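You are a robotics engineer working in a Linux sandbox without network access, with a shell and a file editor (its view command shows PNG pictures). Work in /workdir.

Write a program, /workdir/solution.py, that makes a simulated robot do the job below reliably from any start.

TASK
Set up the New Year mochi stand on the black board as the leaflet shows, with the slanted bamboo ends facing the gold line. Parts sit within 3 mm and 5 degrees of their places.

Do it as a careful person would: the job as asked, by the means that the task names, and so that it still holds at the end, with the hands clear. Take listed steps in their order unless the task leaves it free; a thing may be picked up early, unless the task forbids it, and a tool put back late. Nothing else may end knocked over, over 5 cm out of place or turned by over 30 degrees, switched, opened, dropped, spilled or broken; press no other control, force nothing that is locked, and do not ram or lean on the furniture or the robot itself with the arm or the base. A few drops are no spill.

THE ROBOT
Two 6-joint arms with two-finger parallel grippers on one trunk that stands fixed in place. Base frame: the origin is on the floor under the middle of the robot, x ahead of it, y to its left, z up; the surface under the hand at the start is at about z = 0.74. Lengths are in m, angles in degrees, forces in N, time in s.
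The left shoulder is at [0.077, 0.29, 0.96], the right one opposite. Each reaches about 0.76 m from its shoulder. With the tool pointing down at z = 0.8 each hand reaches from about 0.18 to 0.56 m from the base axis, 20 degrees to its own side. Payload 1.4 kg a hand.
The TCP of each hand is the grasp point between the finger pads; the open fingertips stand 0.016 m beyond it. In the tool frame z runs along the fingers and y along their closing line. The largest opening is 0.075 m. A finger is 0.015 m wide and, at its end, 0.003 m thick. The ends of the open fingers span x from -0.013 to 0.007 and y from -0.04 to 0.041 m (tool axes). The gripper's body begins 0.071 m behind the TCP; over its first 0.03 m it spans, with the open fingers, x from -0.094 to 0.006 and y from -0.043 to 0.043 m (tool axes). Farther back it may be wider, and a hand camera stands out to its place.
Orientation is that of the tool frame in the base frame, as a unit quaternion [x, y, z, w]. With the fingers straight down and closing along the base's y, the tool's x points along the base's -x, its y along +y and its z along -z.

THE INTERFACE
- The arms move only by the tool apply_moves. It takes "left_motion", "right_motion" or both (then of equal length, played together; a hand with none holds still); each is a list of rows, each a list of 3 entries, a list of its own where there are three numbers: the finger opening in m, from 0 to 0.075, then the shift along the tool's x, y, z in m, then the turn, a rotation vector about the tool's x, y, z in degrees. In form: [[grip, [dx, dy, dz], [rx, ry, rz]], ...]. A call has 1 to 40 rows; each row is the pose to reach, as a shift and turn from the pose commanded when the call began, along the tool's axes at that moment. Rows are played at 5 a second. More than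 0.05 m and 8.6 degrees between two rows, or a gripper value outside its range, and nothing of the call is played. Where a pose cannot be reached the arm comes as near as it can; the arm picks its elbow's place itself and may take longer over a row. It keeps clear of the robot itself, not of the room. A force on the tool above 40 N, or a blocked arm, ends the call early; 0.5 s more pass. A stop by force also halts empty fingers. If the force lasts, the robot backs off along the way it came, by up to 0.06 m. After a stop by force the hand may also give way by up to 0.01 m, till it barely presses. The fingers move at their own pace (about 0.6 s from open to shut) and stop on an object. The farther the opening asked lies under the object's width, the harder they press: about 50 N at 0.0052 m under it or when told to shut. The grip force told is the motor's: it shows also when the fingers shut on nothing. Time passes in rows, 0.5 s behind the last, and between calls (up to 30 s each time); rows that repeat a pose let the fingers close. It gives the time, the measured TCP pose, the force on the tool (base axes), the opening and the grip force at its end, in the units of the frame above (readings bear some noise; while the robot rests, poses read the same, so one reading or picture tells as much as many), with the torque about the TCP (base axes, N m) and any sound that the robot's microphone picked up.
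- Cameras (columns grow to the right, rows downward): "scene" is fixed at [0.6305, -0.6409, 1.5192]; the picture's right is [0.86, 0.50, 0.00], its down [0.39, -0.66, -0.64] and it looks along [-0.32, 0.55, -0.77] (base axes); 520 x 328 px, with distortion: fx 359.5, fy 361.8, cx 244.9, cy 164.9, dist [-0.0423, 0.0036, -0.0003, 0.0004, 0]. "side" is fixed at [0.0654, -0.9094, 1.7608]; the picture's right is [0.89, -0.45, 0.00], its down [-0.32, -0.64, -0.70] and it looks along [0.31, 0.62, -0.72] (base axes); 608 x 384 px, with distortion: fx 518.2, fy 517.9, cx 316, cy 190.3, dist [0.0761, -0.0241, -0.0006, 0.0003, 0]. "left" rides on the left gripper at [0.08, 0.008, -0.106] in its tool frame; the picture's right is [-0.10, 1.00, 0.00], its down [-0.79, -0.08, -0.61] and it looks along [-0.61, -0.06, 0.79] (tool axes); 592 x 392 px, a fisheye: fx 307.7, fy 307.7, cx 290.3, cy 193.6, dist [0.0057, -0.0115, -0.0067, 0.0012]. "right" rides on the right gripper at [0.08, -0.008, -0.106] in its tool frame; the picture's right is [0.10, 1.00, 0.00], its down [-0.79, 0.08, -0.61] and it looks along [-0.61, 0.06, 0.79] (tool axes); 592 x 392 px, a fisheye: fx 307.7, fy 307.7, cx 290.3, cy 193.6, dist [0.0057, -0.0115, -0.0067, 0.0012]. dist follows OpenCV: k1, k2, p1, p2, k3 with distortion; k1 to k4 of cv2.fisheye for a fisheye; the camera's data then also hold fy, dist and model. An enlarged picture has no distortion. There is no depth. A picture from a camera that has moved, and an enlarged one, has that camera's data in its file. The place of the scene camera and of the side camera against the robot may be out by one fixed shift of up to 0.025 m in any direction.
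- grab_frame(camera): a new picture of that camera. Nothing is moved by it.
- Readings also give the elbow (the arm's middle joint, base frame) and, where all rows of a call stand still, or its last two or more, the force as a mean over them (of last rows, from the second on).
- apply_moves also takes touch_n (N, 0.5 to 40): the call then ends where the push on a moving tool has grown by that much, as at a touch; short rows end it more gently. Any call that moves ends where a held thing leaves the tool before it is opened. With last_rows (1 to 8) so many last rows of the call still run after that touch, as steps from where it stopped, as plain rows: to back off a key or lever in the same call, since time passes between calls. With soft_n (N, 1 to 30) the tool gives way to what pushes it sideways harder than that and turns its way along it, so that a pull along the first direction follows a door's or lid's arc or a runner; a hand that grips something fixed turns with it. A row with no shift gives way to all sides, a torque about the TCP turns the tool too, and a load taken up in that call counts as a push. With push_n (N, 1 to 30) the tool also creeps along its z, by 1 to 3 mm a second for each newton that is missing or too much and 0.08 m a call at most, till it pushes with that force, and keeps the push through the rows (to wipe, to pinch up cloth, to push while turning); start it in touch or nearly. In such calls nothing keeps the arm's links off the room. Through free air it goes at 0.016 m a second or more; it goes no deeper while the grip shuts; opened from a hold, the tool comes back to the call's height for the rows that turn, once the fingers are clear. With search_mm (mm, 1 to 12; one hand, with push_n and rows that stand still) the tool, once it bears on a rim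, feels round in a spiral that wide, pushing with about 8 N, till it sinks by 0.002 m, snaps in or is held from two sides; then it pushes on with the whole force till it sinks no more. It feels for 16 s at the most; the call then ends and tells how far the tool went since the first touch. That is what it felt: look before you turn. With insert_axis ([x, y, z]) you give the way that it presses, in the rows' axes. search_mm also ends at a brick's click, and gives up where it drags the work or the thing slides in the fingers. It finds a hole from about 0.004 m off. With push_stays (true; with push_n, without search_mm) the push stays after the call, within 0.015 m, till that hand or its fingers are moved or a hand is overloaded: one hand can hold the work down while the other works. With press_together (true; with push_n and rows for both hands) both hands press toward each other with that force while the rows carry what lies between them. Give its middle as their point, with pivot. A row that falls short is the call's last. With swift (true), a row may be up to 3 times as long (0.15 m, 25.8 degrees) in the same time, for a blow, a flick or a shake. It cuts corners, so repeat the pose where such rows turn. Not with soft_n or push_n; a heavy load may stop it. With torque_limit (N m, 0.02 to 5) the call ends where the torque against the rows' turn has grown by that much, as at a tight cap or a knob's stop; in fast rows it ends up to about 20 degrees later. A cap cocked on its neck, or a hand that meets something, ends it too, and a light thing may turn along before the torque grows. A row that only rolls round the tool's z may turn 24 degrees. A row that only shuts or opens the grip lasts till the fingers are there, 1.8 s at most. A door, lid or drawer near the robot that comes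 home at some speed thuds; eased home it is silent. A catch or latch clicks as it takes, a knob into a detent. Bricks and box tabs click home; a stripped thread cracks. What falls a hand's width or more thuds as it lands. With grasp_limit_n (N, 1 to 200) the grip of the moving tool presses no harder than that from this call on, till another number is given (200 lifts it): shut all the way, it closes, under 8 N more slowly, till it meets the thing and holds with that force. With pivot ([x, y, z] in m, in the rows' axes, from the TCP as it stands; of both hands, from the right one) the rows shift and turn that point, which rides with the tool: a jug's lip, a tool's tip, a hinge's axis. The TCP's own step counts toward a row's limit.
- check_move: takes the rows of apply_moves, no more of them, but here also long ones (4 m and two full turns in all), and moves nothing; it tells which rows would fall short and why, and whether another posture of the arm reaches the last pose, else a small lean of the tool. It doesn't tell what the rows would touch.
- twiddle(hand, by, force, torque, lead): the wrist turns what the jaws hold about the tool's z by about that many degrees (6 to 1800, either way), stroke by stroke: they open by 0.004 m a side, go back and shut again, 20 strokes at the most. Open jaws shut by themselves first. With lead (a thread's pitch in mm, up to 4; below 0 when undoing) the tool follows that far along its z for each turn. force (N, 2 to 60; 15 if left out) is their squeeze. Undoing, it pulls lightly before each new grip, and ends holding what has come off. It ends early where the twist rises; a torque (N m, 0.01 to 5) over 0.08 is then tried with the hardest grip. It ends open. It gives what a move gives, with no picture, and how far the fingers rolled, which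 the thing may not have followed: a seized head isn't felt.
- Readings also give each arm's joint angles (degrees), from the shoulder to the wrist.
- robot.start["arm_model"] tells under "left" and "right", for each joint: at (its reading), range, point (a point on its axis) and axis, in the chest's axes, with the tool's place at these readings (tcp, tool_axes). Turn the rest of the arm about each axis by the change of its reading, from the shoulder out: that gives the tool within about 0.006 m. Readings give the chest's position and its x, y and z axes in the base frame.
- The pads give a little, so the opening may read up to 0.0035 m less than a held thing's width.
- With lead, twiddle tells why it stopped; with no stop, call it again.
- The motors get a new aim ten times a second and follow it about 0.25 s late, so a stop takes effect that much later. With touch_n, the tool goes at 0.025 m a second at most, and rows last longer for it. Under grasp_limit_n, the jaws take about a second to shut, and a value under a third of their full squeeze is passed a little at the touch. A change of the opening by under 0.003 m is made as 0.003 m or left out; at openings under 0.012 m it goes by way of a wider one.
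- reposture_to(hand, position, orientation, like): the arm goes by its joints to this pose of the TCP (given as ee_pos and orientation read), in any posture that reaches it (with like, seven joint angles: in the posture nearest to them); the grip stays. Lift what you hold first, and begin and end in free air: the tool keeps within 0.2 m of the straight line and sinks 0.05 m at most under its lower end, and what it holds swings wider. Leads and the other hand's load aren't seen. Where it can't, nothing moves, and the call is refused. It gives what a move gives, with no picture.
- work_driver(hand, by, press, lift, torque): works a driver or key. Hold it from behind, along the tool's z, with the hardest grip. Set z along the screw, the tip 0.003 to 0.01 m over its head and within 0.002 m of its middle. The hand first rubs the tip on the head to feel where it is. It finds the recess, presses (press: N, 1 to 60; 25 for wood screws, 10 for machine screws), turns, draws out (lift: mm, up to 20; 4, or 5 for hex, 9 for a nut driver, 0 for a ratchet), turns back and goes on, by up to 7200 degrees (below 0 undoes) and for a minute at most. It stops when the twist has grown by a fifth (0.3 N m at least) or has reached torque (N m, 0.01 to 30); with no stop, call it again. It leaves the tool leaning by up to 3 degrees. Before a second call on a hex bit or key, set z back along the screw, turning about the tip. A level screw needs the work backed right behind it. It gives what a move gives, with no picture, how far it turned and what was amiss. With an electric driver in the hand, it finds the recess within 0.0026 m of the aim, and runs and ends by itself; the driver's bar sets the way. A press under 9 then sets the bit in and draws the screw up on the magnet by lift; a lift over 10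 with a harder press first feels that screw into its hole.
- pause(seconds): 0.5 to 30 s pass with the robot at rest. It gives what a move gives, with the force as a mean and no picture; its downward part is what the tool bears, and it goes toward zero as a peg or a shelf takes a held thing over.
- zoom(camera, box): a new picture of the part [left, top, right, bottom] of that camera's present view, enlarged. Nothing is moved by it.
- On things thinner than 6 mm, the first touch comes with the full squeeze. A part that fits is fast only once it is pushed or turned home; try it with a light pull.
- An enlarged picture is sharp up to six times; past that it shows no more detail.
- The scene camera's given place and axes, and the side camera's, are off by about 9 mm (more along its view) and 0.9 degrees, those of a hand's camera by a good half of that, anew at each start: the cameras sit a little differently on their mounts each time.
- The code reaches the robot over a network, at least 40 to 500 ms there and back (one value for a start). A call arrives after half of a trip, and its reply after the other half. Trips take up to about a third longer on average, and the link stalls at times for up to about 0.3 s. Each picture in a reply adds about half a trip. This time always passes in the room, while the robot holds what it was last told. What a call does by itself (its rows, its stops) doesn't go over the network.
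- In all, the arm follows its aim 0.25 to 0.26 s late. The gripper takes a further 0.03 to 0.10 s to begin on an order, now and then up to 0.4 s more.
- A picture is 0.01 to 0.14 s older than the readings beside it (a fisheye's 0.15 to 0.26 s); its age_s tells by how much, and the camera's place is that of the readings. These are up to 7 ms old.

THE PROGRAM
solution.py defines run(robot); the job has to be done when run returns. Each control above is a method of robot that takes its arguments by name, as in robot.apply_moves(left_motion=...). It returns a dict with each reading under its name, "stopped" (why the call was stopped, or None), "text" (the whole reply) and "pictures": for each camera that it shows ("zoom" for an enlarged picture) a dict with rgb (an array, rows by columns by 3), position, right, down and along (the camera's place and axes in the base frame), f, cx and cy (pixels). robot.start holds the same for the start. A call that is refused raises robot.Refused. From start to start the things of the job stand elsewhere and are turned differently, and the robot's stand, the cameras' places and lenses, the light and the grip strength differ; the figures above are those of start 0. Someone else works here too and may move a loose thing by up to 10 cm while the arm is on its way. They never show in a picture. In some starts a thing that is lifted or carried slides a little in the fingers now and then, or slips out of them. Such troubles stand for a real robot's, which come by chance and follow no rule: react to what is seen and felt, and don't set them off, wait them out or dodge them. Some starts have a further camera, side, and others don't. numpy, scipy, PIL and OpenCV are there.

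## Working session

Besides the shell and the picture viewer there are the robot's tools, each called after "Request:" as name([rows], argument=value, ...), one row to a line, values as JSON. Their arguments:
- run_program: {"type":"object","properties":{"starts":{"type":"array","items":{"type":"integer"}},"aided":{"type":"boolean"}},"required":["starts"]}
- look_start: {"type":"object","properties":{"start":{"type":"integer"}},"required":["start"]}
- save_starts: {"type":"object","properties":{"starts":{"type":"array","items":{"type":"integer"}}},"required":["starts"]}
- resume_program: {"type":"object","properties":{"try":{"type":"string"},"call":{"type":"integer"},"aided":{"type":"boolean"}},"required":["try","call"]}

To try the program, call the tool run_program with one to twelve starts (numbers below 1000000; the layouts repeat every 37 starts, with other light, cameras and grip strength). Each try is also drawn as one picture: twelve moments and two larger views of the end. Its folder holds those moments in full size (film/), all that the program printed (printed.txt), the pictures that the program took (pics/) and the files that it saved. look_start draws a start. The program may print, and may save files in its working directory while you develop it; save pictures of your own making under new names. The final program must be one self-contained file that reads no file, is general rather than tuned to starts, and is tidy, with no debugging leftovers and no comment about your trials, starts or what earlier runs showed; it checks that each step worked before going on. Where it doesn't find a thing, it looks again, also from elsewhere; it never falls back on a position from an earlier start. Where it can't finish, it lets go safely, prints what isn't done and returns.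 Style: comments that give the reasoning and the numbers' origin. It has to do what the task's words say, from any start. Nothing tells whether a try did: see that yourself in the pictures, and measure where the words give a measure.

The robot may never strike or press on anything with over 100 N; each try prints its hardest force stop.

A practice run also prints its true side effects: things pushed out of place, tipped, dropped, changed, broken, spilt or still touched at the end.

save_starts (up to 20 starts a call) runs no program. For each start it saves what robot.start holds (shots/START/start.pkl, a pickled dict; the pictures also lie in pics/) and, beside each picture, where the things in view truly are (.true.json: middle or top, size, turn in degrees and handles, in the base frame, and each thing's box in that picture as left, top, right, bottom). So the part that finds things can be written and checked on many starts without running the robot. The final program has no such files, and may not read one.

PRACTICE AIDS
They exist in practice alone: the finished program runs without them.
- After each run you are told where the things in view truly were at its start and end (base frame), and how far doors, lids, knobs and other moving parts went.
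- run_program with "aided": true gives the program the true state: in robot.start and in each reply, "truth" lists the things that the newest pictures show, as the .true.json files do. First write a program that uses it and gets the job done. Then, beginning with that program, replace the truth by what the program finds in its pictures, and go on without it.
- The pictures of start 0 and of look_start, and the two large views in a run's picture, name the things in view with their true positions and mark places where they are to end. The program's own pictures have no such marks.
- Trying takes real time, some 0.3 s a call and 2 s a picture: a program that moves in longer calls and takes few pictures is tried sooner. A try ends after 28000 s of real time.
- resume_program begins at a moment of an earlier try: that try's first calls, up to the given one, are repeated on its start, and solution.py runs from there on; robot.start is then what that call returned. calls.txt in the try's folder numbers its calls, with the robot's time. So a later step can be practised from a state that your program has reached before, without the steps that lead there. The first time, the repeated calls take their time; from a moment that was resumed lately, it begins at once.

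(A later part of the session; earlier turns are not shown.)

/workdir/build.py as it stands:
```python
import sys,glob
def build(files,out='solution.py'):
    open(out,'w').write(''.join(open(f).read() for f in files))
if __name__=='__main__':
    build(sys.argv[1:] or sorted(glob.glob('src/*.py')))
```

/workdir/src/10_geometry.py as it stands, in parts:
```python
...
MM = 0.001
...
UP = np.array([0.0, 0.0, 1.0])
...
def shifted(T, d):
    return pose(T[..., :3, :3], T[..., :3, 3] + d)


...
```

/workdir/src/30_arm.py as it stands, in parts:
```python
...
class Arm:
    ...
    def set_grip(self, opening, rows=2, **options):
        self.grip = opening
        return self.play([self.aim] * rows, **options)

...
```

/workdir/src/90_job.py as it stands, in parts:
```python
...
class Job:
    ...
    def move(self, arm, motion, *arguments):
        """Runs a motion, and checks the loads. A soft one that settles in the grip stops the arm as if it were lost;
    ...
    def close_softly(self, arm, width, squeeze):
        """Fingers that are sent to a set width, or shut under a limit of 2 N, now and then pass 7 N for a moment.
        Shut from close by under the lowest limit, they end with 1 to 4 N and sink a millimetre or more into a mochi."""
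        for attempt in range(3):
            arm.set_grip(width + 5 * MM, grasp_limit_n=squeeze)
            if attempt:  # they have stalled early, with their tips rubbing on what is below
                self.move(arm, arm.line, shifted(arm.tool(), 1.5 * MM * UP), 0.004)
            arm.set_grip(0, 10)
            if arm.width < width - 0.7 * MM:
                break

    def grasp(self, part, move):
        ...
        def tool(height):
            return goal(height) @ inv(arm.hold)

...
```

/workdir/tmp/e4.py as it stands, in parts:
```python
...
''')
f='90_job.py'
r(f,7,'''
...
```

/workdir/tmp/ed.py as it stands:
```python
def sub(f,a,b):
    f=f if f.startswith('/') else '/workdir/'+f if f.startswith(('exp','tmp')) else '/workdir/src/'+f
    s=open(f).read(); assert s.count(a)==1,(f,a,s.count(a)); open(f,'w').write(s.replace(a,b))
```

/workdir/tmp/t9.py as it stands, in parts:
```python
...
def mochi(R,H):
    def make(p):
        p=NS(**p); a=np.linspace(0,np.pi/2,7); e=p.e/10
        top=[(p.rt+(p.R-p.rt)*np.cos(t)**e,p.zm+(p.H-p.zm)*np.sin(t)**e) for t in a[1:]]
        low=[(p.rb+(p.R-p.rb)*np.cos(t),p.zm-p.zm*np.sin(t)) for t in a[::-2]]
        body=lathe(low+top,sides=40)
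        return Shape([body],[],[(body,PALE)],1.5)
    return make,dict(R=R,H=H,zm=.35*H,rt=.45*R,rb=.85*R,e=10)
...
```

```bash
cd /workdir && for d in runs/057_start229 runs/057_start230 runs/057_start237; do echo "== $d"; grep -B7 -A4 "stopped.*left the tool" $d/log.txt | cut -c1-150; done; for d in runs/042_start229 runs/050_start229 runs/042_start230 runs/050_start230; do echo == $d; grep -E "TROUBLE|!! " $d/log.txt | cut -c1-120; done
```

```text
== runs/057_start229
  find large mochi 1 q1.00 n82 (0.344 -0.422 -2) est-truth 2.0 -0.6 z-2.3 yaw 0.0 lean 3.0/0
PLAN large mochi @77 t151 right cost 0.9 17/45  > 19/51 goal [-0.0, 0.0, 52.0] 
  measure large mochi @80 t157 q0.95 n137 [-2.6 -1.4 4.8 | 0.6 -1.4 0.0] est-truth -0.9 -2.2 z2.5 yaw 0.0 lean 1.5/0
  approach @81 t162 [-1.6 -0.4 0.5 | 0.0 0.3 0.3]
  measure large mochi @83 t162 q0.99 n137 [-0.1 0.5 -0.1 | 0.3 -0.8 0.0] est-truth -1.1 -1.8 z2.3 yaw 0.0 lean 0.8/0
  grip @84 t163 62.0 -> 61.0 mm 0.1 N
  grip @85 t166 0.0 -> 55.0 mm 0.5 N
   !! stopped 87 stopped in row 4 (right hand): the held thing left the tool; the commanded pose is now the measured one
  grip @88 t172 0.0 -> 13.0 mm 0.1 N
  grip @89 t173 0.0 -> 0.0 mm 36.8 N
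  grip @90 t174 0.0 -> 0.0 mm 36.4 N
  await @90 t174 0.0 mm 36.4 N
--
  grip @101 t194 62.0 -> 59.7 mm 0.0 N
  grip @102 t197 0.0 -> 53.0 mm 1.5 N
  watch @105 t210 left face 0.13
  board True q0.81 n264 seen [0.0 0.2 0.3 | -0.1 0.1 -0.0] drift [0.0 -0.1 -0.0 | 0.0 0.1 0.1]
  board True q0.94 n227 seen [0.1 -0.1 0.2 | 0.1 0.0 -0.1] drift [0.4 -0.2 -0.2 | -0.0 0.1 0.0]
  measure large mochi @109 t210 q0.88 n146 [0.1 0.6 -1.6 | 0.8 4.3 -0.1] est-truth 0.6 0.4 z3.3 yaw 0.0 lean 5.8/5
PLAN large mochi @109 t210 right cost 0.9 20/23 held > 20/23 goal [-0.0, 0.0, 52.0] 
   !! stopped 111 stopped in row 5 (right hand): the held thing left the tool; the commanded pose is now the measured one
  grip @112 t221 0.0 -> 23.0 mm 0.1 N
  grip @113 t222 0.0 -> 5.7 mm 0.0 N
  grip @114 t223 0.0 -> 0.0 mm 13.4 N
  grip @115 t224 0.0 -> 0.0 mm 12.7 N
--
  MISPLACED fan 0.29
PLAN posy @289 t529 right cost 1.2 39/30  > 40/54 goal [0.0, 98.0, -6.0] 
  measure posy @293 t541 q0.87 n537 [1.4 0.8 0.9 | -0.1 -0.0 -0.1] est-truth 0.3 0.5 z1.8 yaw -0.0 lean 0.2/0
  approach @294 t547 [1.5 -0.0 2.3 | 0.1 -0.3 -0.2]
  measure posy @296 t547 q0.87 n459 [-0.2 -0.3 -1.1 | 0.4 -0.2 -0.1] est-truth -0.0 -0.3 z0.8 yaw -0.1 lean 0.3/0
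  nudge [1.3 0.4 0.0 | -0.4 0.2 -0.4]
  grip @298 t551 0.0 -> 34.8 mm 26.3 N
   !! stopped 299 stopped in row 6 (right hand): the held thing left the tool; the commanded pose is now the measured one
  grip @300 t554 0.0 -> 24.3 mm 21.1 N
  await @300 t554 24.3 mm 21.1 N
  measure posy @302 t554 q0.85 n475 [-1.1 -0.9 -31.5 | -0.8 0.3 -3.8] est-truth 0.1 0.2 z1.1 yaw 0.3 lean 0.3/1
TROUBLE @302 t554 the posy has slid far in the fingers
== runs/057_start230
  MISPLACED large mochi 0.39
PLAN small mochi @97 t175 right cost 0.7 20/54  > 19/53 goal [-1.0, 0.0, 76.0] 
  measure small mochi @101 t191 q0.96 n107 [-0.1 -0.2 3.0 | 0.1 -0.2 0.0] est-truth 0.3 -0.8 z0.3 yaw 0.0 lean 0.2/0
  approach @102 t195 [0.9 0.8 0.2 | 0.1 0.0 0.2]
  measure small mochi @104 t195 q0.98 n105 [-0.0 -0.1 0.2 | -0.2 0.3 -0.0] est-truth 0.3 -0.9 z0.5 yaw 0.0 lean 0.2/0
  grip @105 t197 48.0 -> 46.7 mm 0.0 N
  grip @106 t199 0.0 -> 41.0 mm 0.8 N
   !! stopped 107 stopped in row 7 (right hand): the held thing left the tool; the commanded pose is now the measured one
  grip @108 t204 0.0 -> 0.0 mm 38.5 N
  grip @109 t205 0.0 -> 0.0 mm 39.3 N
  await @109 t205 0.0 mm 39.3 N
  feels False 0.0 mm 39.3 N
== runs/057_start237
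  measure large mochi @82 t155 q0.95 n135 [-0.2 -1.0 0.2 | -0.4 0.2 -0.0] est-truth -0.7 -0.3 z0.2 yaw 0.0 lean 0.3/0
  grip @83 t157 62.0 -> 60.5 mm 0.1 N
  grip @84 t160 0.0 -> 49.8 mm 2.7 N
  watch @87 t174 left face 0.91
  board True q1.00 n326 seen [-0.0 -0.1 -0.0 | 0.0 -0.0 0.0] drift [-0.0 0.0 0.0 | 0.0 -0.1 -0.0]
  board True q1.00 n198 seen [-0.0 0.2 0.1 | -0.0 -0.0 -0.0] drift [0.1 -0.8 0.9 | 0.0 -0.1 -0.1]
  measure large mochi @91 t174 q0.93 n142 [0.8 0.0 -0.2 | -0.3 0.0 0.0] est-truth -0.0 -0.6 z0.5 yaw 0.0 lean 1.3/2
   !! stopped 92 stopped in row 5 (right hand): the held thing left the tool; the commanded pose is now the measured one
  grip @93 t180 0.0 -> 1.4 mm 0.0 N
  grip @94 t181 0.0 -> 0.0 mm 42.1 N
  grip @95 t182 0.0 -> 0.0 mm 42.1 N
  await @95 t182 0.0 mm 42.1 N
== runs/042_start229
== runs/050_start229
   !! stopped 75 stopped in row 5 (right hand): the held thing left the tool; the commanded pose is now the measured one
   !! stopped 76 stopped in row 5 (right hand): the held thing left the tool; the commanded pose is now the measured one
TROUBLE @104 t195 the small mochi isn't where it was
   !! stopped 115 stopped in row 4 (right hand): the held thing left the tool; the commanded pose is now the measured on
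== runs/042_start230
   !! stopped 78 stopped in row 8 (right hand): the held thing left the tool; the commanded pose is now the measured one
   !! stopped 80 stopped in row 7 (right hand): the held thing left the tool; the commanded pose is now the measured one
TROUBLE @86 t159 the large mochi has slipped out of the fingers
   !! stopped 99 stopped in row 8 (right hand): the held thing left the tool; the commanded pose is now the measured one
== runs/050_start230
   !! stopped 80 stopped in row 4 (right hand): the held thing left the tool; the commanded pose is now the measured one
   !! stopped 81 stopped in row 6 (right hand): the held thing left the tool; the commanded pose is now the measured one
   !! stopped 111 stopped in row 5 (right hand): the held thing left the tool; the commanded pose is now the measured on
   !! stopped 135 stopped in row 4 (right hand): the held thing left the tool; the commanded pose is now the measured on
   !! stopped 165 stopped in row 4 (right hand): the held thing left the tool; the commanded pose is now the measured on
   !! stopped 219 stopped in row 4 (right hand): the held thing left the tool; the commanded pose is now the measured on
   !! stopped 248 stopped in row 4 (right hand): the held thing left the tool; the commanded pose is now the measured on
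```

```bash
cd /workdir && grep -B14 -A22 "TROUBLE @234" runs/057_start234/log.txt | cut -c1-160; export PYTHONPATH=$PYTHONPATH:/workdir/tmp; python3 - <<'E'
from ed import sub
sub('90_job.py','''        Shut from close by under the lowest limit, they end with 1 to 4 N and sink a millimetre or more into a mochi."""
        for attempt in range(3):
            arm.set_grip(width + 5 * MM, grasp_limit_n=squeeze)
            if attempt:  # they have stalled early, with their tips rubbing on what is below
                self.move(arm, arm.line, shifted(arm.tool(), 1.5 * MM * UP), 0.004)
            arm.set_grip(0, 10)
            if arm.width < width - 0.7 * MM:
                break
''','''        Shut from close by under the lowest limit, they end with 4 N at most; if with too little, they shut anew."""
        for attempt in range(3):
            stalled = attempt and arm.width > width - MM  # with their tips rubbing on what is below
            arm.set_grip(width + 5 * MM, grasp_limit_n=squeeze)
            if stalled:
                self.move(arm, arm.line, shifted(arm.tool(), 1.5 * MM * UP), 0.004)
            arm.set_grip(0, 10)
            if arm.width < 0.955 * width:  # a mochi gives that much under 1 N, which carries it
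                break
''')
E
```

```text
  approach @218 t406 [0.4 -2.2 2.6 | -0.1 -0.1 -0.0]
  nudge [-0.2 -0.3 -1.4 | 0.6 -0.1 -0.6]
  SEATED [-0.2 -0.3 1.1 | 0.6 -0.1 -0.6]
  grip @220 t409 44.0 -> 43.6 mm 0.0 N
  board True q0.99 n245 seen [0.1 0.2 0.3 | -0.1 0.2 -0.0] drift [0.1 0.3 0.7 | -0.2 -0.0 -0.1]
  board True q1.00 n107 seen [-0.1 0.3 0.4 | 0.0 -0.0 0.0] drift [0.7 -0.3 0.1 | -0.0 0.1 -0.1]
  measure orange @225 t411 q0.88 n271 [-0.4 0.5 -0.5 | 0.2 0.2 0.9] est-truth 0.8 1.5 z-0.9 yaw -0.1 lean 0.3/0
  MISPLACED orange 0.51
PLAN fan @225 t411 left cost 3.0 75/16  > 75/16 goal [66.0, 0.0, -16.0] 
  measure fan @229 t425 q0.64 n261 [-1.8 -0.3 -0.4 | -0.0 0.5 -2.2] est-truth 0.6 1.4 z-2.0 yaw -1.9 lean 0.5/1
  approach @230 t432 [-0.2 -0.0 -1.7 | 0.2 0.2 0.5]
  measure fan @232 t432 q0.72 n376 [2.3 -1.1 3.2 | 0.2 -1.3 1.9] est-truth 0.9 0.1 z1.2 yaw 0.0 lean 1.0/1
  nudge [1.8 -1.9 0.9 | -1.3 0.2 -2.5]
  grip @234 t436 0.0 -> 2.1 mm 50.3 N
TROUBLE @234 t436 the way leads out of the arm's reach
PLAN fan @235 t439 left cost 0.7 77/-1 held > 76/14 goal [66.0, 0.0, -16.0] 
  watch @237 t449 right face 0.84
  board True q0.00 n0 seen [0.0 0.0 0.0 | 0.0 0.0 0.0] drift [-0.2 1.2 1.4 | 0.3 0.3 0.0]
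  board True q1.00 n32 seen [0.2 0.2 0.3 | 0.1 0.0 -0.1] drift [-2.0 1.1 1.5 | -0.6 0.6 -0.5]
  measure fan @241 t449 q0.94 n340 [0.2 -2.6 -0.6 | -0.7 -0.3 -0.3] est-truth 0.7 1.2 z0.4 yaw 0.0 lean 0.7/0
  board True q0.00 n0 seen [0.0 0.0 0.0 | 0.0 0.0 0.0] drift [0.5 1.6 0.7 | 0.5 0.3 -0.1]
  board True q0.98 n41 seen [0.1 0.1 0.2 | 0.0 0.1 -0.1] drift [-2.1 0.2 1.8 | -0.9 0.8 -0.5]
  measure fan @246 t453 q0.95 n328 [0.1 0.1 0.3 | -0.1 -0.0 -0.0] est-truth 0.7 1.2 z1.8 yaw -0.8 lean 0.9/2
  approach @247 t458 [-1.3 0.2 -1.0 | -0.2 1.0 -0.1]
  over [-3.6 -0.2 22.1 | -0.2 1.0 -0.1]
  press @248 t462 [1.0 0.3 14.7 | 0.2 -0.2 0.1]
  stir @249 t467 [-0.1 1.8 7.8 | 0.8 -0.1 0.3]
  press @250 t470 [0.4 -0.6 0.3 | -0.8 0.3 -0.2]
  board True q0.74 n23 seen [-0.4 0.1 0.1 | 0.1 0.0 -0.0] drift [0.8 1.2 -0.0 | 0.7 -0.0 0.1]
  board True q0.98 n49 seen [-0.0 0.1 0.2 | 0.0 0.1 -0.1] drift [-1.7 -0.1 1.4 | -0.5 0.6 -0.4]
  measure fan @254 t470 q0.98 n292 [-0.3 0.4 -0.2 | 0.2 0.1 0.0] est-truth 0.9 0.1 z0.5 yaw -0.1 lean 0.4/0
  SEATED [0.6 -0.5 -0.3 | -0.4 0.2 -0.1]
  grip @256 t475 23.0 -> 23.1 mm 0.1 N
  board True q0.00 n0 seen [0.0 0.0 0.0 | 0.0 0.0 0.0] drift [0.0 0.6 1.7 | 0.3 0.2 -0.0]
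  board True q0.98 n52 seen [-0.0 0.1 0.1 | 0.0 0.1 -0.1] drift [-1.3 -0.0 1.1 | -0.4 0.5 -0.3]
  measure fan @261 t479 q0.82 n476 [0.8 -0.4 -0.1 | -0.3 -2.9 -0.1] est-truth 0.7 0.2 z0.7 yaw -0.1 lean 2.9/3
  MISPLACED fan 1.36
```

```bash
cd /workdir && export PYTHONPATH=$PYTHONPATH:/workdir/tmp && python3 build.py src/*.py exp/hook.py && python3 tmp/sim.py 2 | cut -c1-250 && python3 build.py && awk 'length>120' solution.py; grep -c "_log\|pickle" solution.py; python3 -m py_compile solution.py && cp solution.py bak/final_a.py && rm -rf bak/src_ctx18 && cp -r src bak/src_ctx18
```

```text
2 0 8s/276s pedl 0.3 | disl 0.2 | larr 0.7 | W92/15/302 | smar 0.5 | W129/16/296 | orar 0.5 | W122/16/299 | fanHr 2.9 | W138/23/240 | fanl 0.4 | W107/31/315 | posl 1.6 | posr 0.6 OK
0
```

Request:
run_program(starts=[20,21,22,23,24,25,26,27,28,29])

```text
start 20: the program ran to its end; ended at 481 s after 244 calls; force stops 0; side effects: none; picture: runs/058_start20/film.png
truly, at the start (base frame, m): wooden pedestal middle [0.462, 0.287, 0.764], turned 169.0 degrees; offering dish middle [0.543, 0.429, 0.753], turned -180.0 degrees; large round mochi middle [0.46, -0.15, 0.751], turned 8.0 degrees; small round mochi middle [0.507, -0.074, 0.749], turned 85.0 degrees; little orange middle [0.447, -0.079, 0.752], turned -132.0 degrees; paper fan middle [0.671, -0.184, 0.827], turned -86.0 degrees; bamboo posy middle [0.396, 0.181, 0.791], turned 34.0 degrees; bamboo posy middle [0.632, -0.071, 0.791], turned 142.0 degrees; teacup lid middle [0.42, -0.54, 0.755], turned 90.0 degrees; blue teacup middle [0.39, -0.65, 0.773], turned 90.0 degrees; lacquer board middle [0.558, 0.105, 0.756], turned -90.0 degrees; wooden saucer middle [0.52, -0.63, 0.748], turned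 90.0 degrees
truly, at the end (base frame, m): wooden pedestal middle [0.552, 0.105, 0.786], turned -180.0 degrees; offering dish middle [0.552, 0.106, 0.815], turned -180.0 degrees; large round mochi middle [0.553, 0.106, 0.825], turned 59.0 degrees; small round mochi middle [0.553, 0.106, 0.846], turned 46.0 degrees; little orange middle [0.551, 0.106, 0.868], turned -92.0 degrees; paper fan middle [0.671, -0.184, 0.827], turned -86.0 degrees; bamboo posy middle [0.396, 0.181, 0.791], turned 34.0 degrees; bamboo posy middle [0.632, -0.071, 0.791], turned 142.0 degrees; blue teacup middle [0.39, -0.65, 0.773], turned 90.0 degrees; teacup lid middle [0.42, -0.54, 0.755], turned 90.0 degrees; wooden saucer middle [0.52, -0.63, 0.748], turned 90.0 degrees; thumb nut middle [0.452, 0.735, 0.749], turned 90.0 degrees
not in its place: fan, posy, posy; not finished: no grip takes the fan toward its place

start 21: the program ran to its end; ended at 617 s after 314 calls; force stops 0; side effects: none; picture: runs/058_start21/film.png
truly, at the start (base frame, m): wooden pedestal middle [0.38, 0.18, 0.764], turned -30.0 degrees; offering dish middle [0.516, 0.232, 0.753], turned -11.0 degrees; large round mochi middle [0.414, -0.261, 0.751], turned -34.0 degrees; small round mochi middle [0.487, -0.452, 0.749], turned 0.0 degrees; little orange middle [0.455, -0.386, 0.752], turned 72.0 degrees; paper fan middle [0.601, -0.246, 0.827], turned -80.0 degrees; bamboo posy middle [0.383, 0.273, 0.791], turned 171.0 degrees; bamboo posy middle [0.606, -0.332, 0.791], turned -12.0 degrees; lacquer board middle [0.508, -0.045, 0.756], turned -90.0 degrees; stone holder middle [0.603, -0.245, 0.757], turned -80.0 degrees
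truly, at the end (base frame, m): wooden pedestal middle [0.502, -0.045, 0.786], turned -90.0 degrees; offering dish middle [0.502, -0.045, 0.815], turned -90.0 degrees; large round mochi middle [0.502, -0.046, 0.825], turned -104.0 degrees; small round mochi middle [0.502, -0.045, 0.846], turned 69.0 degrees; little orange middle [0.502, -0.045, 0.868], turned -90.0 degrees; paper fan middle [0.568, -0.045, 0.825], turned -90.0 degrees; bamboo posy middle [0.502, 0.054, 0.806], turned -89.0 degrees; bamboo posy middle [0.501, -0.144, 0.806], turned -90.0 degrees; thumb nut middle [0.402, 0.585, 0.749], turned 90.0 degrees; teacup lid middle [0.37, -0.69, 0.755], turned 90.0 degrees; thumb nut middle [0.402, 0.665, 0.749], turned 90.0 degrees; wooden pusher middle [0.492, 0.565, 0.768], turned 90.0 degrees; blue teacup middle [0.34, -0.8, 0.773], turned 90.0 degrees; wooden pusher middle [0.492, 0.65, 0.768], turned 90.0 degrees; wooden saucer middle [0.47, -0.78, 0.748], turned 90.0 degrees; wooden pusher middle [0.572, 0.615, 0.768], turned 90.0 degrees
The mochi stand is set up.

start 22: the program ran to its end; ended at 349 s after 184 calls; force stops 0; side effects: ny fan on the floor; picture: runs/058_start22/film.png
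truly, at the start (base frame, m): wooden pedestal middle [0.44, 0.109, 0.764], turned 135.0 degrees; offering dish middle [0.602, 0.134, 0.753], turned 38.0 degrees; large round mochi middle [0.421, -0.05, 0.751], turned -143.0 degrees; small round mochi middle [0.51, -0.321, 0.749], turned 73.0 degrees; little orange middle [0.471, -0.456, 0.752], turned -29.0 degrees; paper fan middle [0.588, -0.395, 0.827], turned -102.0 degrees; bamboo posy middle [0.545, 0.275, 0.791], turned 136.0 degrees; bamboo posy middle [0.82, -0.389, 0.791], turned -121.0 degrees; lacquer board middle [0.558, -0.095, 0.756], turned -90.0 degrees; stone holder middle [0.589, -0.395, 0.757], turned -102.0 degrees
truly, at the end (base frame, m): wooden pedestal middle [0.552, -0.095, 0.786], turned 90.0 degrees; offering dish middle [0.552, -0.095, 0.815], turned 0.0 degrees; large round mochi middle [0.552, -0.094, 0.825], turned -143.0 degrees; small round mochi middle [0.552, -0.094, 0.846], turned 124.0 degrees; little orange middle [0.553, -0.095, 0.868], turned -88.0 degrees; paper fan middle [0.344, -0.035, 0.002], turned -61.0 degrees; bamboo posy middle [0.545, 0.275, 0.791], turned 136.0 degrees; bamboo posy middle [0.82, -0.389, 0.791], turned -121.0 degrees; thumb nut middle [0.452, 0.535, 0.749], turned 90.0 degrees; thumb nut middle [0.452, 0.615, 0.749], turned 90.0 degrees; teacup lid middle [0.42, -0.74, 0.755], turned 90.0 degrees; wooden pusher middle [0.542, 0.515, 0.768], turned 90.0 degrees; wooden pusher middle [0.542, 0.6, 0.768], turned 90.0 degrees; blue teacup middle [0.39, -0.85, 0.773], turned 90.0 degrees
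not in its place: fan, posy, posy; not finished: there is no place to set the fan down

start 23: the program ran to its end; ended at 614 s after 336 calls; force stops 0; side effects: none; picture: runs/058_start23/film.png
truly, at the start (base frame, m): wooden pedestal middle [0.344, 0.079, 0.764], turned -107.0 degrees; offering dish middle [0.462, 0.356, 0.753], turned 158.0 degrees; large round mochi middle [0.35, -0.013, 0.751], turned -51.0 degrees; small round mochi middle [0.384, -0.174, 0.749], turned -80.0 degrees; little orange middle [0.526, -0.175, 0.752], turned 63.0 degrees; paper fan middle [0.589, -0.29, 0.827], turned -58.0 degrees; bamboo posy middle [0.351, 0.168, 0.791], turned 148.0 degrees; bamboo posy middle [0.505, -0.253, 0.791], turned 158.0 degrees; lacquer board middle [0.508, 0.005, 0.756], turned -90.0 degrees; stone holder middle [0.59, -0.289, 0.757], turned -58.0 degrees
truly, at the end (base frame, m): wooden pedestal middle [0.502, 0.005, 0.786], turned -180.0 degrees; offering dish middle [0.502, 0.004, 0.815], turned 90.0 degrees; large round mochi middle [0.502, 0.004, 0.825], turned 1.0 degrees; small round mochi middle [0.503, 0.006, 0.846], turned -116.0 degrees; little orange middle [0.503, 0.005, 0.868], turned -92.0 degrees; paper fan middle [0.569, 0.005, 0.825], turned -91.0 degrees; bamboo posy middle [0.501, 0.104, 0.806], turned -88.0 degrees; bamboo posy middle [0.501, -0.093, 0.806], turned -91.0 degrees; teacup lid middle [0.37, -0.64, 0.755], turned 90.0 degrees; thumb nut middle [0.402, 0.635, 0.749], turned 90.0 degrees; blue teacup middle [0.34, -0.75, 0.773], turned 90.0 degrees; thumb nut middle [0.402, 0.715, 0.749], turned 90.0 degrees; wooden pusher middle [0.492, 0.615, 0.768], turned 90.0 degrees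; wooden pusher middle [0.492, 0.7, 0.768], turned 90.0 degrees; wooden saucer middle [0.47, -0.73, 0.748], turned 90.0 degrees; wooden pusher middle [0.572, 0.665, 0.768], turned 90.0 degrees
The mochi stand is set up.

start 24: the program ran to its end; ended at 883 s after 434 calls; force stops 0; side effects: none; picture: runs/058_start24/film.png
truly, at the start (base frame, m): wooden pedestal middle [0.462, 0.139, 0.764], turned -107.0 degrees; offering dish middle [0.553, 0.291, 0.753], turned 113.0 degrees; large round mochi middle [0.376, -0.304, 0.751], turned -123.0 degrees; small round mochi middle [0.499, -0.411, 0.749], turned 40.0 degrees; little orange middle [0.571, -0.273, 0.752], turned 105.0 degrees; paper fan middle [0.603, -0.376, 0.827], turned -94.0 degrees; bamboo posy middle [0.428, 0.244, 0.791], turned -25.0 degrees; bamboo posy middle [0.364, -0.142, 0.791], turned 4.0 degrees; teacup lid middle [0.37, -0.74, 0.755], turned 90.0 degrees; lacquer board middle [0.508, -0.095, 0.756], turned -90.0 degrees; blue teacup middle [0.34, -0.85, 0.773], turned 90.0 degrees; stone holder middle [0.604, -0.376, 0.757], turned -94.0 degrees
truly, at the end (base frame, m): wooden pedestal middle [0.502, -0.095, 0.786], turned -90.0 degrees; offering dish middle [0.501, -0.094, 0.815], turned 90.0 degrees; large round mochi middle [0.501, -0.094, 0.825], turned 180.0 degrees; small round mochi middle [0.502, -0.095, 0.846], turned 73.0 degrees; little orange middle [0.502, -0.094, 0.868], turned -89.0 degrees; paper fan middle [0.568, -0.095, 0.825], turned -90.0 degrees; bamboo posy middle [0.443, -0.21, 0.776], turned -70.0 degrees; bamboo posy middle [0.501, 0.003, 0.806], turned -90.0 degrees; thumb nut middle [0.402, 0.535, 0.749], turned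 90.0 degrees; thumb nut middle [0.402, 0.615, 0.749], turned 90.0 degrees; teacup lid middle [0.37, -0.74, 0.755], turned 90.0 degrees; wooden pusher middle [0.492, 0.515, 0.768], turned 90.0 degrees; wooden pusher middle [0.492, 0.6, 0.768], turned 90.0 degrees; blue teacup middle [0.34, -0.85, 0.773], turned 90.0 degrees; wooden pusher middle [0.572, 0.565, 0.768], turned 90.0 degrees
not in its place: posy; not finished: no grip takes the posy toward its place

start 25: the program ran to its end; ended at 602 s after 340 calls; force stops 0; side effects: none; picture: runs/058_start25/film.png
truly, at the start (base frame, m): wooden pedestal middle [0.596, 0.267, 0.764], turned -90.0 degrees; offering dish middle [0.433, 0.354, 0.753], turned -29.0 degrees; large round mochi middle [0.335, -0.181, 0.751], turned -117.0 degrees; small round mochi middle [0.436, -0.337, 0.749], turned -7.0 degrees; little orange middle [0.433, -0.416, 0.752], turned -4.0 degrees; paper fan middle [0.526, -0.265, 0.827], turned -82.0 degrees; bamboo posy middle [0.426, 0.199, 0.791], turned -34.0 degrees; bamboo posy middle [0.439, -0.246, 0.791], turned -107.0 degrees; lacquer board middle [0.458, 0.005, 0.756], turned -90.0 degrees; teacup lid middle [0.32, -0.64, 0.755], turned 90.0 degrees; blue teacup middle [0.29, -0.75, 0.773], turned 90.0 degrees; wooden saucer middle [0.42, -0.73, 0.748], turned 90.0 degrees; stone holder middle [0.528, -0.265, 0.757], turned -82.0 degrees
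truly, at the end (base frame, m): wooden pedestal middle [0.452, 0.005, 0.786], turned -90.0 degrees; offering dish middle [0.452, 0.006, 0.815], turned -90.0 degrees; large round mochi middle [0.452, 0.006, 0.825], turned -122.0 degrees; small round mochi middle [0.452, 0.007, 0.846], turned 12.0 degrees; little orange middle [0.452, 0.007, 0.868], turned -91.0 degrees; paper fan middle [0.519, 0.005, 0.825], turned -90.0 degrees; bamboo posy middle [0.452, 0.104, 0.806], turned -89.0 degrees; bamboo posy middle [0.452, -0.093, 0.806], turned -90.0 degrees; teacup lid middle [0.32, -0.64, 0.755], turned 90.0 degrees; thumb nut middle [0.352, 0.635, 0.749], turned 90.0 degrees; blue teacup middle [0.29, -0.75, 0.773], turned 90.0 degrees; wooden pusher middle [0.442, 0.615, 0.768], turned 90.0 degrees; thumb nut middle [0.352, 0.715, 0.749], turned 90.0 degrees; wooden pusher middle [0.442, 0.7, 0.768], turned 90.0 degrees; wooden saucer middle [0.42, -0.73, 0.748], turned 90.0 degrees; wooden pusher middle [0.522, 0.665, 0.768], turned 90.0 degrees
The mochi stand is set up.

start 26: the program ran to its end; ended at 414 s after 215 calls; force stops 0; side effects: ny large broken; picture: runs/058_start26/film.png
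truly, at the start (base frame, m): wooden pedestal middle [0.313, 0.112, 0.764], turned -51.0 degrees; offering dish middle [0.432, 0.457, 0.753], turned 50.0 degrees; large round mochi middle [0.446, -0.183, 0.751], turned -99.0 degrees; small round mochi middle [0.458, -0.298, 0.749], turned -108.0 degrees; little orange middle [0.349, -0.266, 0.752], turned 27.0 degrees; paper fan middle [0.571, -0.243, 0.827], turned -103.0 degrees; bamboo posy middle [0.308, 0.37, 0.791], turned -73.0 degrees; bamboo posy middle [0.336, -0.109, 0.791], turned 20.0 degrees; lacquer board middle [0.458, 0.055, 0.756], turned -90.0 degrees; stone holder middle [0.572, -0.244, 0.757], turned -103.0 degrees; mochi stand leaflet middle [0.665, 0.158, 0.873], turned -95.0 degrees
truly, at the end (base frame, m): wooden pedestal middle [0.452, 0.055, 0.786], turned 0.0 degrees; offering dish middle [0.452, 0.056, 0.815], turned 0.0 degrees; large round mochi middle [0.451, 0.057, 0.825], turned -91.0 degrees; small round mochi middle [0.491, -0.213, 0.749], turned -143.0 degrees; little orange middle [0.349, -0.266, 0.752], turned 27.0 degrees; paper fan middle [0.571, -0.243, 0.827], turned -103.0 degrees; bamboo posy middle [0.308, 0.37, 0.791], turned -73.0 degrees; bamboo posy middle [0.336, -0.109, 0.791], turned 20.0 degrees; teacup lid middle [0.32, -0.59, 0.755], turned 90.0 degrees; blue teacup middle [0.29, -0.7, 0.773], turned 90.0 degrees; thumb nut middle [0.352, 0.685, 0.749], turned 90.0 degrees; wooden saucer middle [0.42, -0.68, 0.748], turned 90.0 degrees; wooden pusher middle [0.442, 0.665, 0.768], turned 90.0 degrees; wooden pusher middle [0.442, 0.75, 0.768], turned 90.0 degrees; wooden pusher middle [0.522, 0.715, 0.768], turned 90.0 degrees
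not in its place: large mochi, small mochi, orange, fan, posy, posy; not finished: the small mochi isn't where it was

start 27: the program ran to its end; ended at 343 s after 175 calls; force stops 0; side effects: none; picture: runs/058_start27/film.png
truly, at the start (base frame, m): wooden pedestal middle [0.414, -0.036, 0.764], turned -124.0 degrees; offering dish middle [0.589, 0.313, 0.753], turned 78.0 degrees; large round mochi middle [0.488, -0.24, 0.751], turned -94.0 degrees; small round mochi middle [0.399, -0.207, 0.749], turned 53.0 degrees; little orange middle [0.502, -0.155, 0.752], turned -170.0 degrees; paper fan middle [0.62, -0.177, 0.827], turned -96.0 degrees; bamboo posy middle [0.473, 0.246, 0.791], turned 6.0 degrees; bamboo posy middle [0.614, -0.274, 0.791], turned 21.0 degrees; teacup lid middle [0.42, -0.59, 0.755], turned 90.0 degrees; blue teacup middle [0.39, -0.7, 0.773], turned 90.0 degrees; lacquer board middle [0.558, 0.055, 0.756], turned -90.0 degrees; wooden saucer middle [0.52, -0.68, 0.748], turned 90.0 degrees
truly, at the end (base frame, m): wooden pedestal middle [0.552, 0.056, 0.786], turned -90.0 degrees; offering dish middle [0.552, 0.056, 0.815], turned 90.0 degrees; large round mochi middle [0.551, 0.055, 0.825], turned -127.0 degrees; small round mochi middle [0.552, 0.055, 0.846], turned 71.0 degrees; little orange middle [0.551, 0.055, 0.868], turned -89.0 degrees; paper fan middle [0.62, -0.177, 0.827], turned -96.0 degrees; bamboo posy middle [0.473, 0.246, 0.791], turned 6.0 degrees; bamboo posy middle [0.614, -0.274, 0.791], turned 21.0 degrees; teacup lid middle [0.42, -0.59, 0.755], turned 90.0 degrees; blue teacup middle [0.39, -0.7, 0.773], turned 90.0 degrees; thumb nut middle [0.452, 0.685, 0.749],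 turned 90.0 degrees; wooden saucer middle [0.52, -0.68, 0.748], turned 90.0 degrees; thumb nut middle [0.452, 0.765, 0.749], turned 90.0 degrees; wooden pusher middle [0.542, 0.665, 0.768], turned 90.0 degrees
not in its place: fan, posy, posy; not finished: no grip takes the fan toward its place

start 28: the program ran to its end; ended at 654 s after 285 calls; force stops 0; side effects: none; picture: runs/058_start28/film.png
truly, at the start (base frame, m): wooden pedestal middle [0.418, -0.009, 0.764], turned -121.0 degrees; offering dish middle [0.663, 0.162, 0.753], turned -85.0 degrees; large round mochi middle [0.481, -0.324, 0.751], turned 96.0 degrees; small round mochi middle [0.552, -0.357, 0.749], turned -102.0 degrees; little orange middle [0.481, -0.409, 0.752], turned -88.0 degrees; paper fan middle [0.637, -0.344, 0.827], turned -64.0 degrees; bamboo posy middle [0.452, 0.329, 0.791], turned 179.0 degrees; bamboo posy middle [0.413, -0.464, 0.791], turned 121.0 degrees; teacup lid middle [0.42, -0.74, 0.755], turned 90.0 degrees; blue teacup middle [0.39, -0.85, 0.773], turned 90.0 degrees; lacquer board middle [0.558, -0.095, 0.756], turned -90.0 degrees; wooden saucer middle [0.52, -0.83, 0.748], turned 90.0 degrees
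truly, at the end (base frame, m): wooden pedestal middle [0.552, -0.095, 0.786], turned 180.0 degrees; offering dish middle [0.552, -0.096, 0.815], turned -90.0 degrees; large round mochi middle [0.552, -0.096, 0.825], turned 131.0 degrees; small round mochi middle [0.553, -0.095, 0.846], turned -30.0 degrees; little orange middle [0.552, -0.097, 0.868], turned -86.0 degrees; paper fan middle [0.63, -0.187, 0.779], turned -90.0 degrees; bamboo posy middle [0.452, 0.329, 0.791], turned 179.0 degrees; bamboo posy middle [0.413, -0.464, 0.791], turned 121.0 degrees; lacquer board middle [0.558, -0.095, 0.756], turned -90.0 degrees; mochi stand leaflet middle [0.798, -0.133, 0.873], turned -92.0 degrees; stone holder middle [0.639, -0.344, 0.757], turned -64.0 degrees; teacup lid middle [0.42, -0.74, 0.755], turned 90.0 degrees; blue teacup middle [0.39, -0.85, 0.773], turned 90.0 degrees
not in its place: fan, posy, posy; not finished: there is no place to set the fan down

start 29: the program ran to its end; ended at 673 s after 268 calls; force stops 0; side effects: none; picture: runs/058_start29/film.png
truly, at the start (base frame, m): wooden pedestal middle [0.405, 0.325, 0.764], turned -114.0 degrees; offering dish middle [0.543, 0.274, 0.753], turned 126.0 degrees; large round mochi middle [0.595, -0.474, 0.751], turned -42.0 degrees; small round mochi middle [0.589, -0.369, 0.749], turned -152.0 degrees; little orange middle [0.252, -0.105, 0.752], turned 40.0 degrees; paper fan middle [0.472, -0.367, 0.827], turned -63.0 degrees; bamboo posy middle [0.452, 0.088, 0.791], turned -2.0 degrees; bamboo posy middle [0.261, -0.376, 0.791], turned 3.0 degrees; lacquer board middle [0.408, -0.095, 0.756], turned -90.0 degrees; stone holder middle [0.473, -0.367, 0.757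], turned -63.0 degrees; mochi stand leaflet middle [0.623, -0.073, 0.873], turned -94.0 degrees
truly, at the end (base frame, m): wooden pedestal middle [0.402, -0.095, 0.786], turned -180.0 degrees; offering dish middle [0.402, -0.094, 0.815], turned 90.0 degrees; large round mochi middle [0.401, -0.096, 0.825], turned -42.0 degrees; small round mochi middle [0.4, -0.096, 0.846], turned -173.0 degrees; little orange middle [0.424, -0.059, 0.829], turned 157.0 degrees; paper fan middle [0.472, -0.367, 0.827], turned -63.0 degrees; bamboo posy middle [0.452, 0.088, 0.791], turned -2.0 degrees; bamboo posy middle [0.261, -0.376, 0.791], turned 3.0 degrees; thumb nut middle [0.302, 0.535, 0.749], turned 90.0 degrees; thumb nut middle [0.302, 0.615, 0.749], turned 90.0 degrees; wooden pusher middle [0.392, 0.515, 0.768], turned 90.0 degrees; wooden pusher middle [0.392, 0.6, 0.768], turned 90.0 degrees; teacup lid middle [0.27, -0.74, 0.755], turned 90.0 degrees; wooden pusher middle [0.472, 0.565, 0.768], turned 90.0 degrees; stone holder middle [0.473, -0.367, 0.757], turned -63.0 degrees; blue teacup middle [0.24, -0.85, 0.773], turned 90.0 degrees
not in its place: orange, fan, posy, posy; not finished: no grip takes the orange toward its place
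```

Request:
save_starts(starts=[20,21,22,23,24,25,26,27,28,29,30,31,32,33,34,35,36])

```text
shots/20: start.pkl, pics/000_scene.true.json, pics/000_right.true.json, pics/000_left.true.json, pics/000_side.true.json
shots/21: start.pkl, pics/000_scene.true.json, pics/000_right.true.json, pics/000_left.true.json, pics/000_side.true.json
shots/22: start.pkl, pics/000_scene.true.json, pics/000_right.true.json, pics/000_left.true.json, pics/000_side.true.json
shots/23: start.pkl, pics/000_scene.true.json, pics/000_right.true.json, pics/000_left.true.json, pics/000_side.true.json
shots/24: start.pkl, pics/000_scene.true.json, pics/000_right.true.json, pics/000_left.true.json, pics/000_side.true.json
shots/25: start.pkl, pics/000_scene.true.json, pics/000_right.true.json, pics/000_left.true.json, pics/000_side.true.json
shots/26: start.pkl, pics/000_scene.true.json, pics/000_right.true.json, pics/000_left.true.json, pics/000_side.true.json
shots/27: start.pkl, pics/000_scene.true.json, pics/000_right.true.json, pics/000_left.true.json, pics/000_side.true.json
shots/28: start.pkl, pics/000_scene.true.json, pics/000_right.true.json, pics/000_left.true.json, pics/000_side.true.json
shots/29: start.pkl, pics/000_scene.true.json, pics/000_right.true.json, pics/000_left.true.json, pics/000_side.true.json
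shots/30: start.pkl, pics/000_scene.true.json, pics/000_right.true.json, pics/000_left.true.json, pics/000_side.true.json
shots/31: start.pkl, pics/000_scene.true.json, pics/000_right.true.json, pics/000_left.true.json, pics/000_side.true.json
shots/32: start.pkl, pics/000_scene.true.json, pics/000_right.true.json, pics/000_left.true.json, pics/000_side.true.json
shots/33: start.pkl, pics/000_scene.true.json, pics/000_right.true.json, pics/000_left.true.json, pics/000_side.true.json
shots/34: start.pkl, pics/000_scene.true.json, pics/000_right.true.json, pics/000_left.true.json, pics/000_side.true.json
shots/35: start.pkl, pics/000_scene.true.json, pics/000_right.true.json, pics/000_left.true.json, pics/000_side.true.json
shots/36: start.pkl, pics/000_scene.true.json, pics/000_right.true.json, pics/000_left.true.json, pics/000_side.true.json
```

```bash
cd /workdir && cat tmp/q4.py | head -60; grep -n "def fan_grips" -B2 -A32 src/50_shapes.py; grep -n "def round_grips" -B12 -A16 src/50_shapes.py
```

```text
from q3 import *
sc=scene(1); L,R=sc.arms
for a in (L,R): a.errors=np.zeros(30)
def segs(a,qq):
    T,P,_=a.kin.links(qq)
    return dict(upper=(P[1],P[2]),fore=(P[2],P[3]),wrist=(P[3],P[4]),roll=(P[4],apply(T,np.array([-0.044,0,-0.1]))))
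def groups(a,qq,g):
    T=a.kin.forward(qq); S={k:('seg',np.linspace(*v,25)) for k,v in segs(a,qq).items()}
    S['fing']=('sol',np.vstack([apply(T@pose(p=(0,s*g/2,0)),FP[i]) for i,s in enumerate((1,-1))]))
    S['palm']=('sol',apply(T,PP)); S['cam']=('sol',apply(T,CP)); return S
FP=[np.vstack([s.surface(5*MM) for s in f]) for f in FINGERS]; PP=PALM[0].surface(8*MM); CP=CAMERA[0].surface(8*MM)
from scipy.spatial import cKDTree
def pairs(ql,qr,gl,gr):
    A,B=groups(L,ql,gl),groups(R,qr,gr); out={}
    for b,(_,pb) in B.items():
        t=cKDTree(pb)
        for a,(_,pa) in A.items():
            k=tuple(sorted((a,b))); out[k]=min(out.get(k,9),t.query(pa)[0].min())
    return out
if __name__=='__main__':
  clear=[];hit=[]
  for d in D:
    if d['kind']==2: continue
    H=[h for h in d['hits'] if 'other arm' in h[3]]
    if len(H)!=len(d['hits']): continue
    first=min([int(h[2]) for h in H],default=41)
    if first>8:
        clear.append(pairs(d['PL'][first-2],d['PR'][first-2],d['gl'],d['gr']))
    if 13<first<41: hit.append(pairs(d['PL'][first-1],d['PR'][first-1],d['gl'],d['gr']))
  pickle.dump((clear,hit),open('tmp/ch.pkl','wb'))
  print(len(clear),len(hit))
  for k in sorted(clear[0]):
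    v=np.sort([c[k] for c in clear])/MM; print(k,np.round(v[:8]))
187-
188-
189:def fan_grips():
190-    """By the faces of the leaf, from above or from either side; by a corner of it, which leaves room for
191-    the other hand; or by the stem's edges, which reaches farther."""
192-    grips = []
193-    for way, tilt in itertools.product((1, -1), range(-95, 96, 5)):
194-        by_middle, by_corner = (30, np.clip(tilt, -45, 45), 12), (39, 51 * np.sign(tilt), 10)
195-        for radius, spoke, depth in [by_middle, by_corner] if abs(tilt) >= 35 else [by_middle]:
196-            grips.append((pinch(FAN_HUB + turn(0, way * spoke * DEG) @ (0, 0, radius), 90 * way, tilt, depth), 3))
197-    return grips + [(pinch((0, 0, z), heading, tilt, 6), 10)
198-                    for heading in (0, 180) for z, tilt in ((72, 60), (72, 70), (80, 75))]
199-
200-
201-def flat_fan_grips():
202-    """By the edges of a stem that lies on the table. It is 4 mm thick, so the fingertips aim 1 mm into the table."""
203-    tools = [pinch((0, 0, z), 180 * (tilt < 0), tilt, 0) for z in (60, 80) for tilt in (70, 88, 110, -70, -88)]
204-    return [(shifted(T, (3 * MM - apply(T, TIP_CORNERS)[:, 0].max(), 0, 0)), 10) for T in tools]
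205-
206-
207-class Thing:
208-    def __init__(self, name, shape, patch=None):
209-        self.name, self.shape, self.patch, self.pose = name, shape, patch, None
210-        self.box = np.array(list(itertools.product(*zip(shape.corners.min(0), shape.corners.max(0)))))
211-        points = np.vstack([solid.surface(8 * MM) for solid in shape.solids])
212-        self.points = points[np.unique(np.floor(points / (8 * MM)), axis=0, return_index=True)[1]]
213-
214-
215-class Part(Thing):
216-    """A part of the stand. Places: its foot on the board (mm). Turns: how many headings look the same.
217-    Sink: how deep it goes into or over what carries it (mm). Squeeze: the grip's limit (N).
218-    Leans: how it can lie after a fall (degrees); the spare grips are for that."""
219-
220-    def __init__(self, name, shape, patch, places, turns, sink, squeeze, grips, leans=(), spare=()):
221-        super().__init__(name, shape, patch)
161-def opening_for(width):
162-    return np.minimum(width + 2 * GAP, OPEN)
163-
164-
165-def pinch(point, heading, tilt, depth, floor=0):
166-    """The tool's pose for a grip at a point of a part (mm), that deep between the pads. The fingers close
167-    level, across the heading, and lean that far along it (degrees); their tips stay above the floor."""
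168-    R = turn(2, heading * DEG) @ turn(1, -tilt * DEG) @ FINGERS_DOWN
169-    T = pose(R, MM * (np.array(point) - R @ (-0.3 * depth, 0, 16 - depth)))
170-    return shifted(T, max(0, floor * MM - apply(T, TIP_CORNERS)[:, 2].min()) * UP)
171-
172-
173:def round_grips(width, height, depth, floor, headings, tilts=range(-20, 51, 10)):
174-    return [(pinch((0, 0, height), heading, tilt, depth, floor), width) for heading in headings for tilt in tilts]
175-
176-
177-def pedestal_wall_grips():
178-    """By one wall, the hand reaches farther and needs less room."""
179-    return [(pinch(turn(2, wall * DEG) @ (25.5, 4 * way, 44), wall + 90 * way, tilt, 5), 5)
180-            for wall in range(0, 360, 90) for way in (1, -1) for tilt in (15, 45, 52)]
181-
182-
183-def dish_grips():
184-    """The dish is too wide for the hand, so it is held by its wall; the walls at the corners lie farther out."""
185-    return [(pinch(turn(2, wall * DEG) @ (60.5 if wall % 90 else 50.35, 0, 20), wall + way, tilt, 5, 15), 3.5)
186-            for wall in range(0, 360, 45) for way in (90, -90) for tilt in range(-20, 51, 10)]
187-
188-
189-def fan_grips():
```

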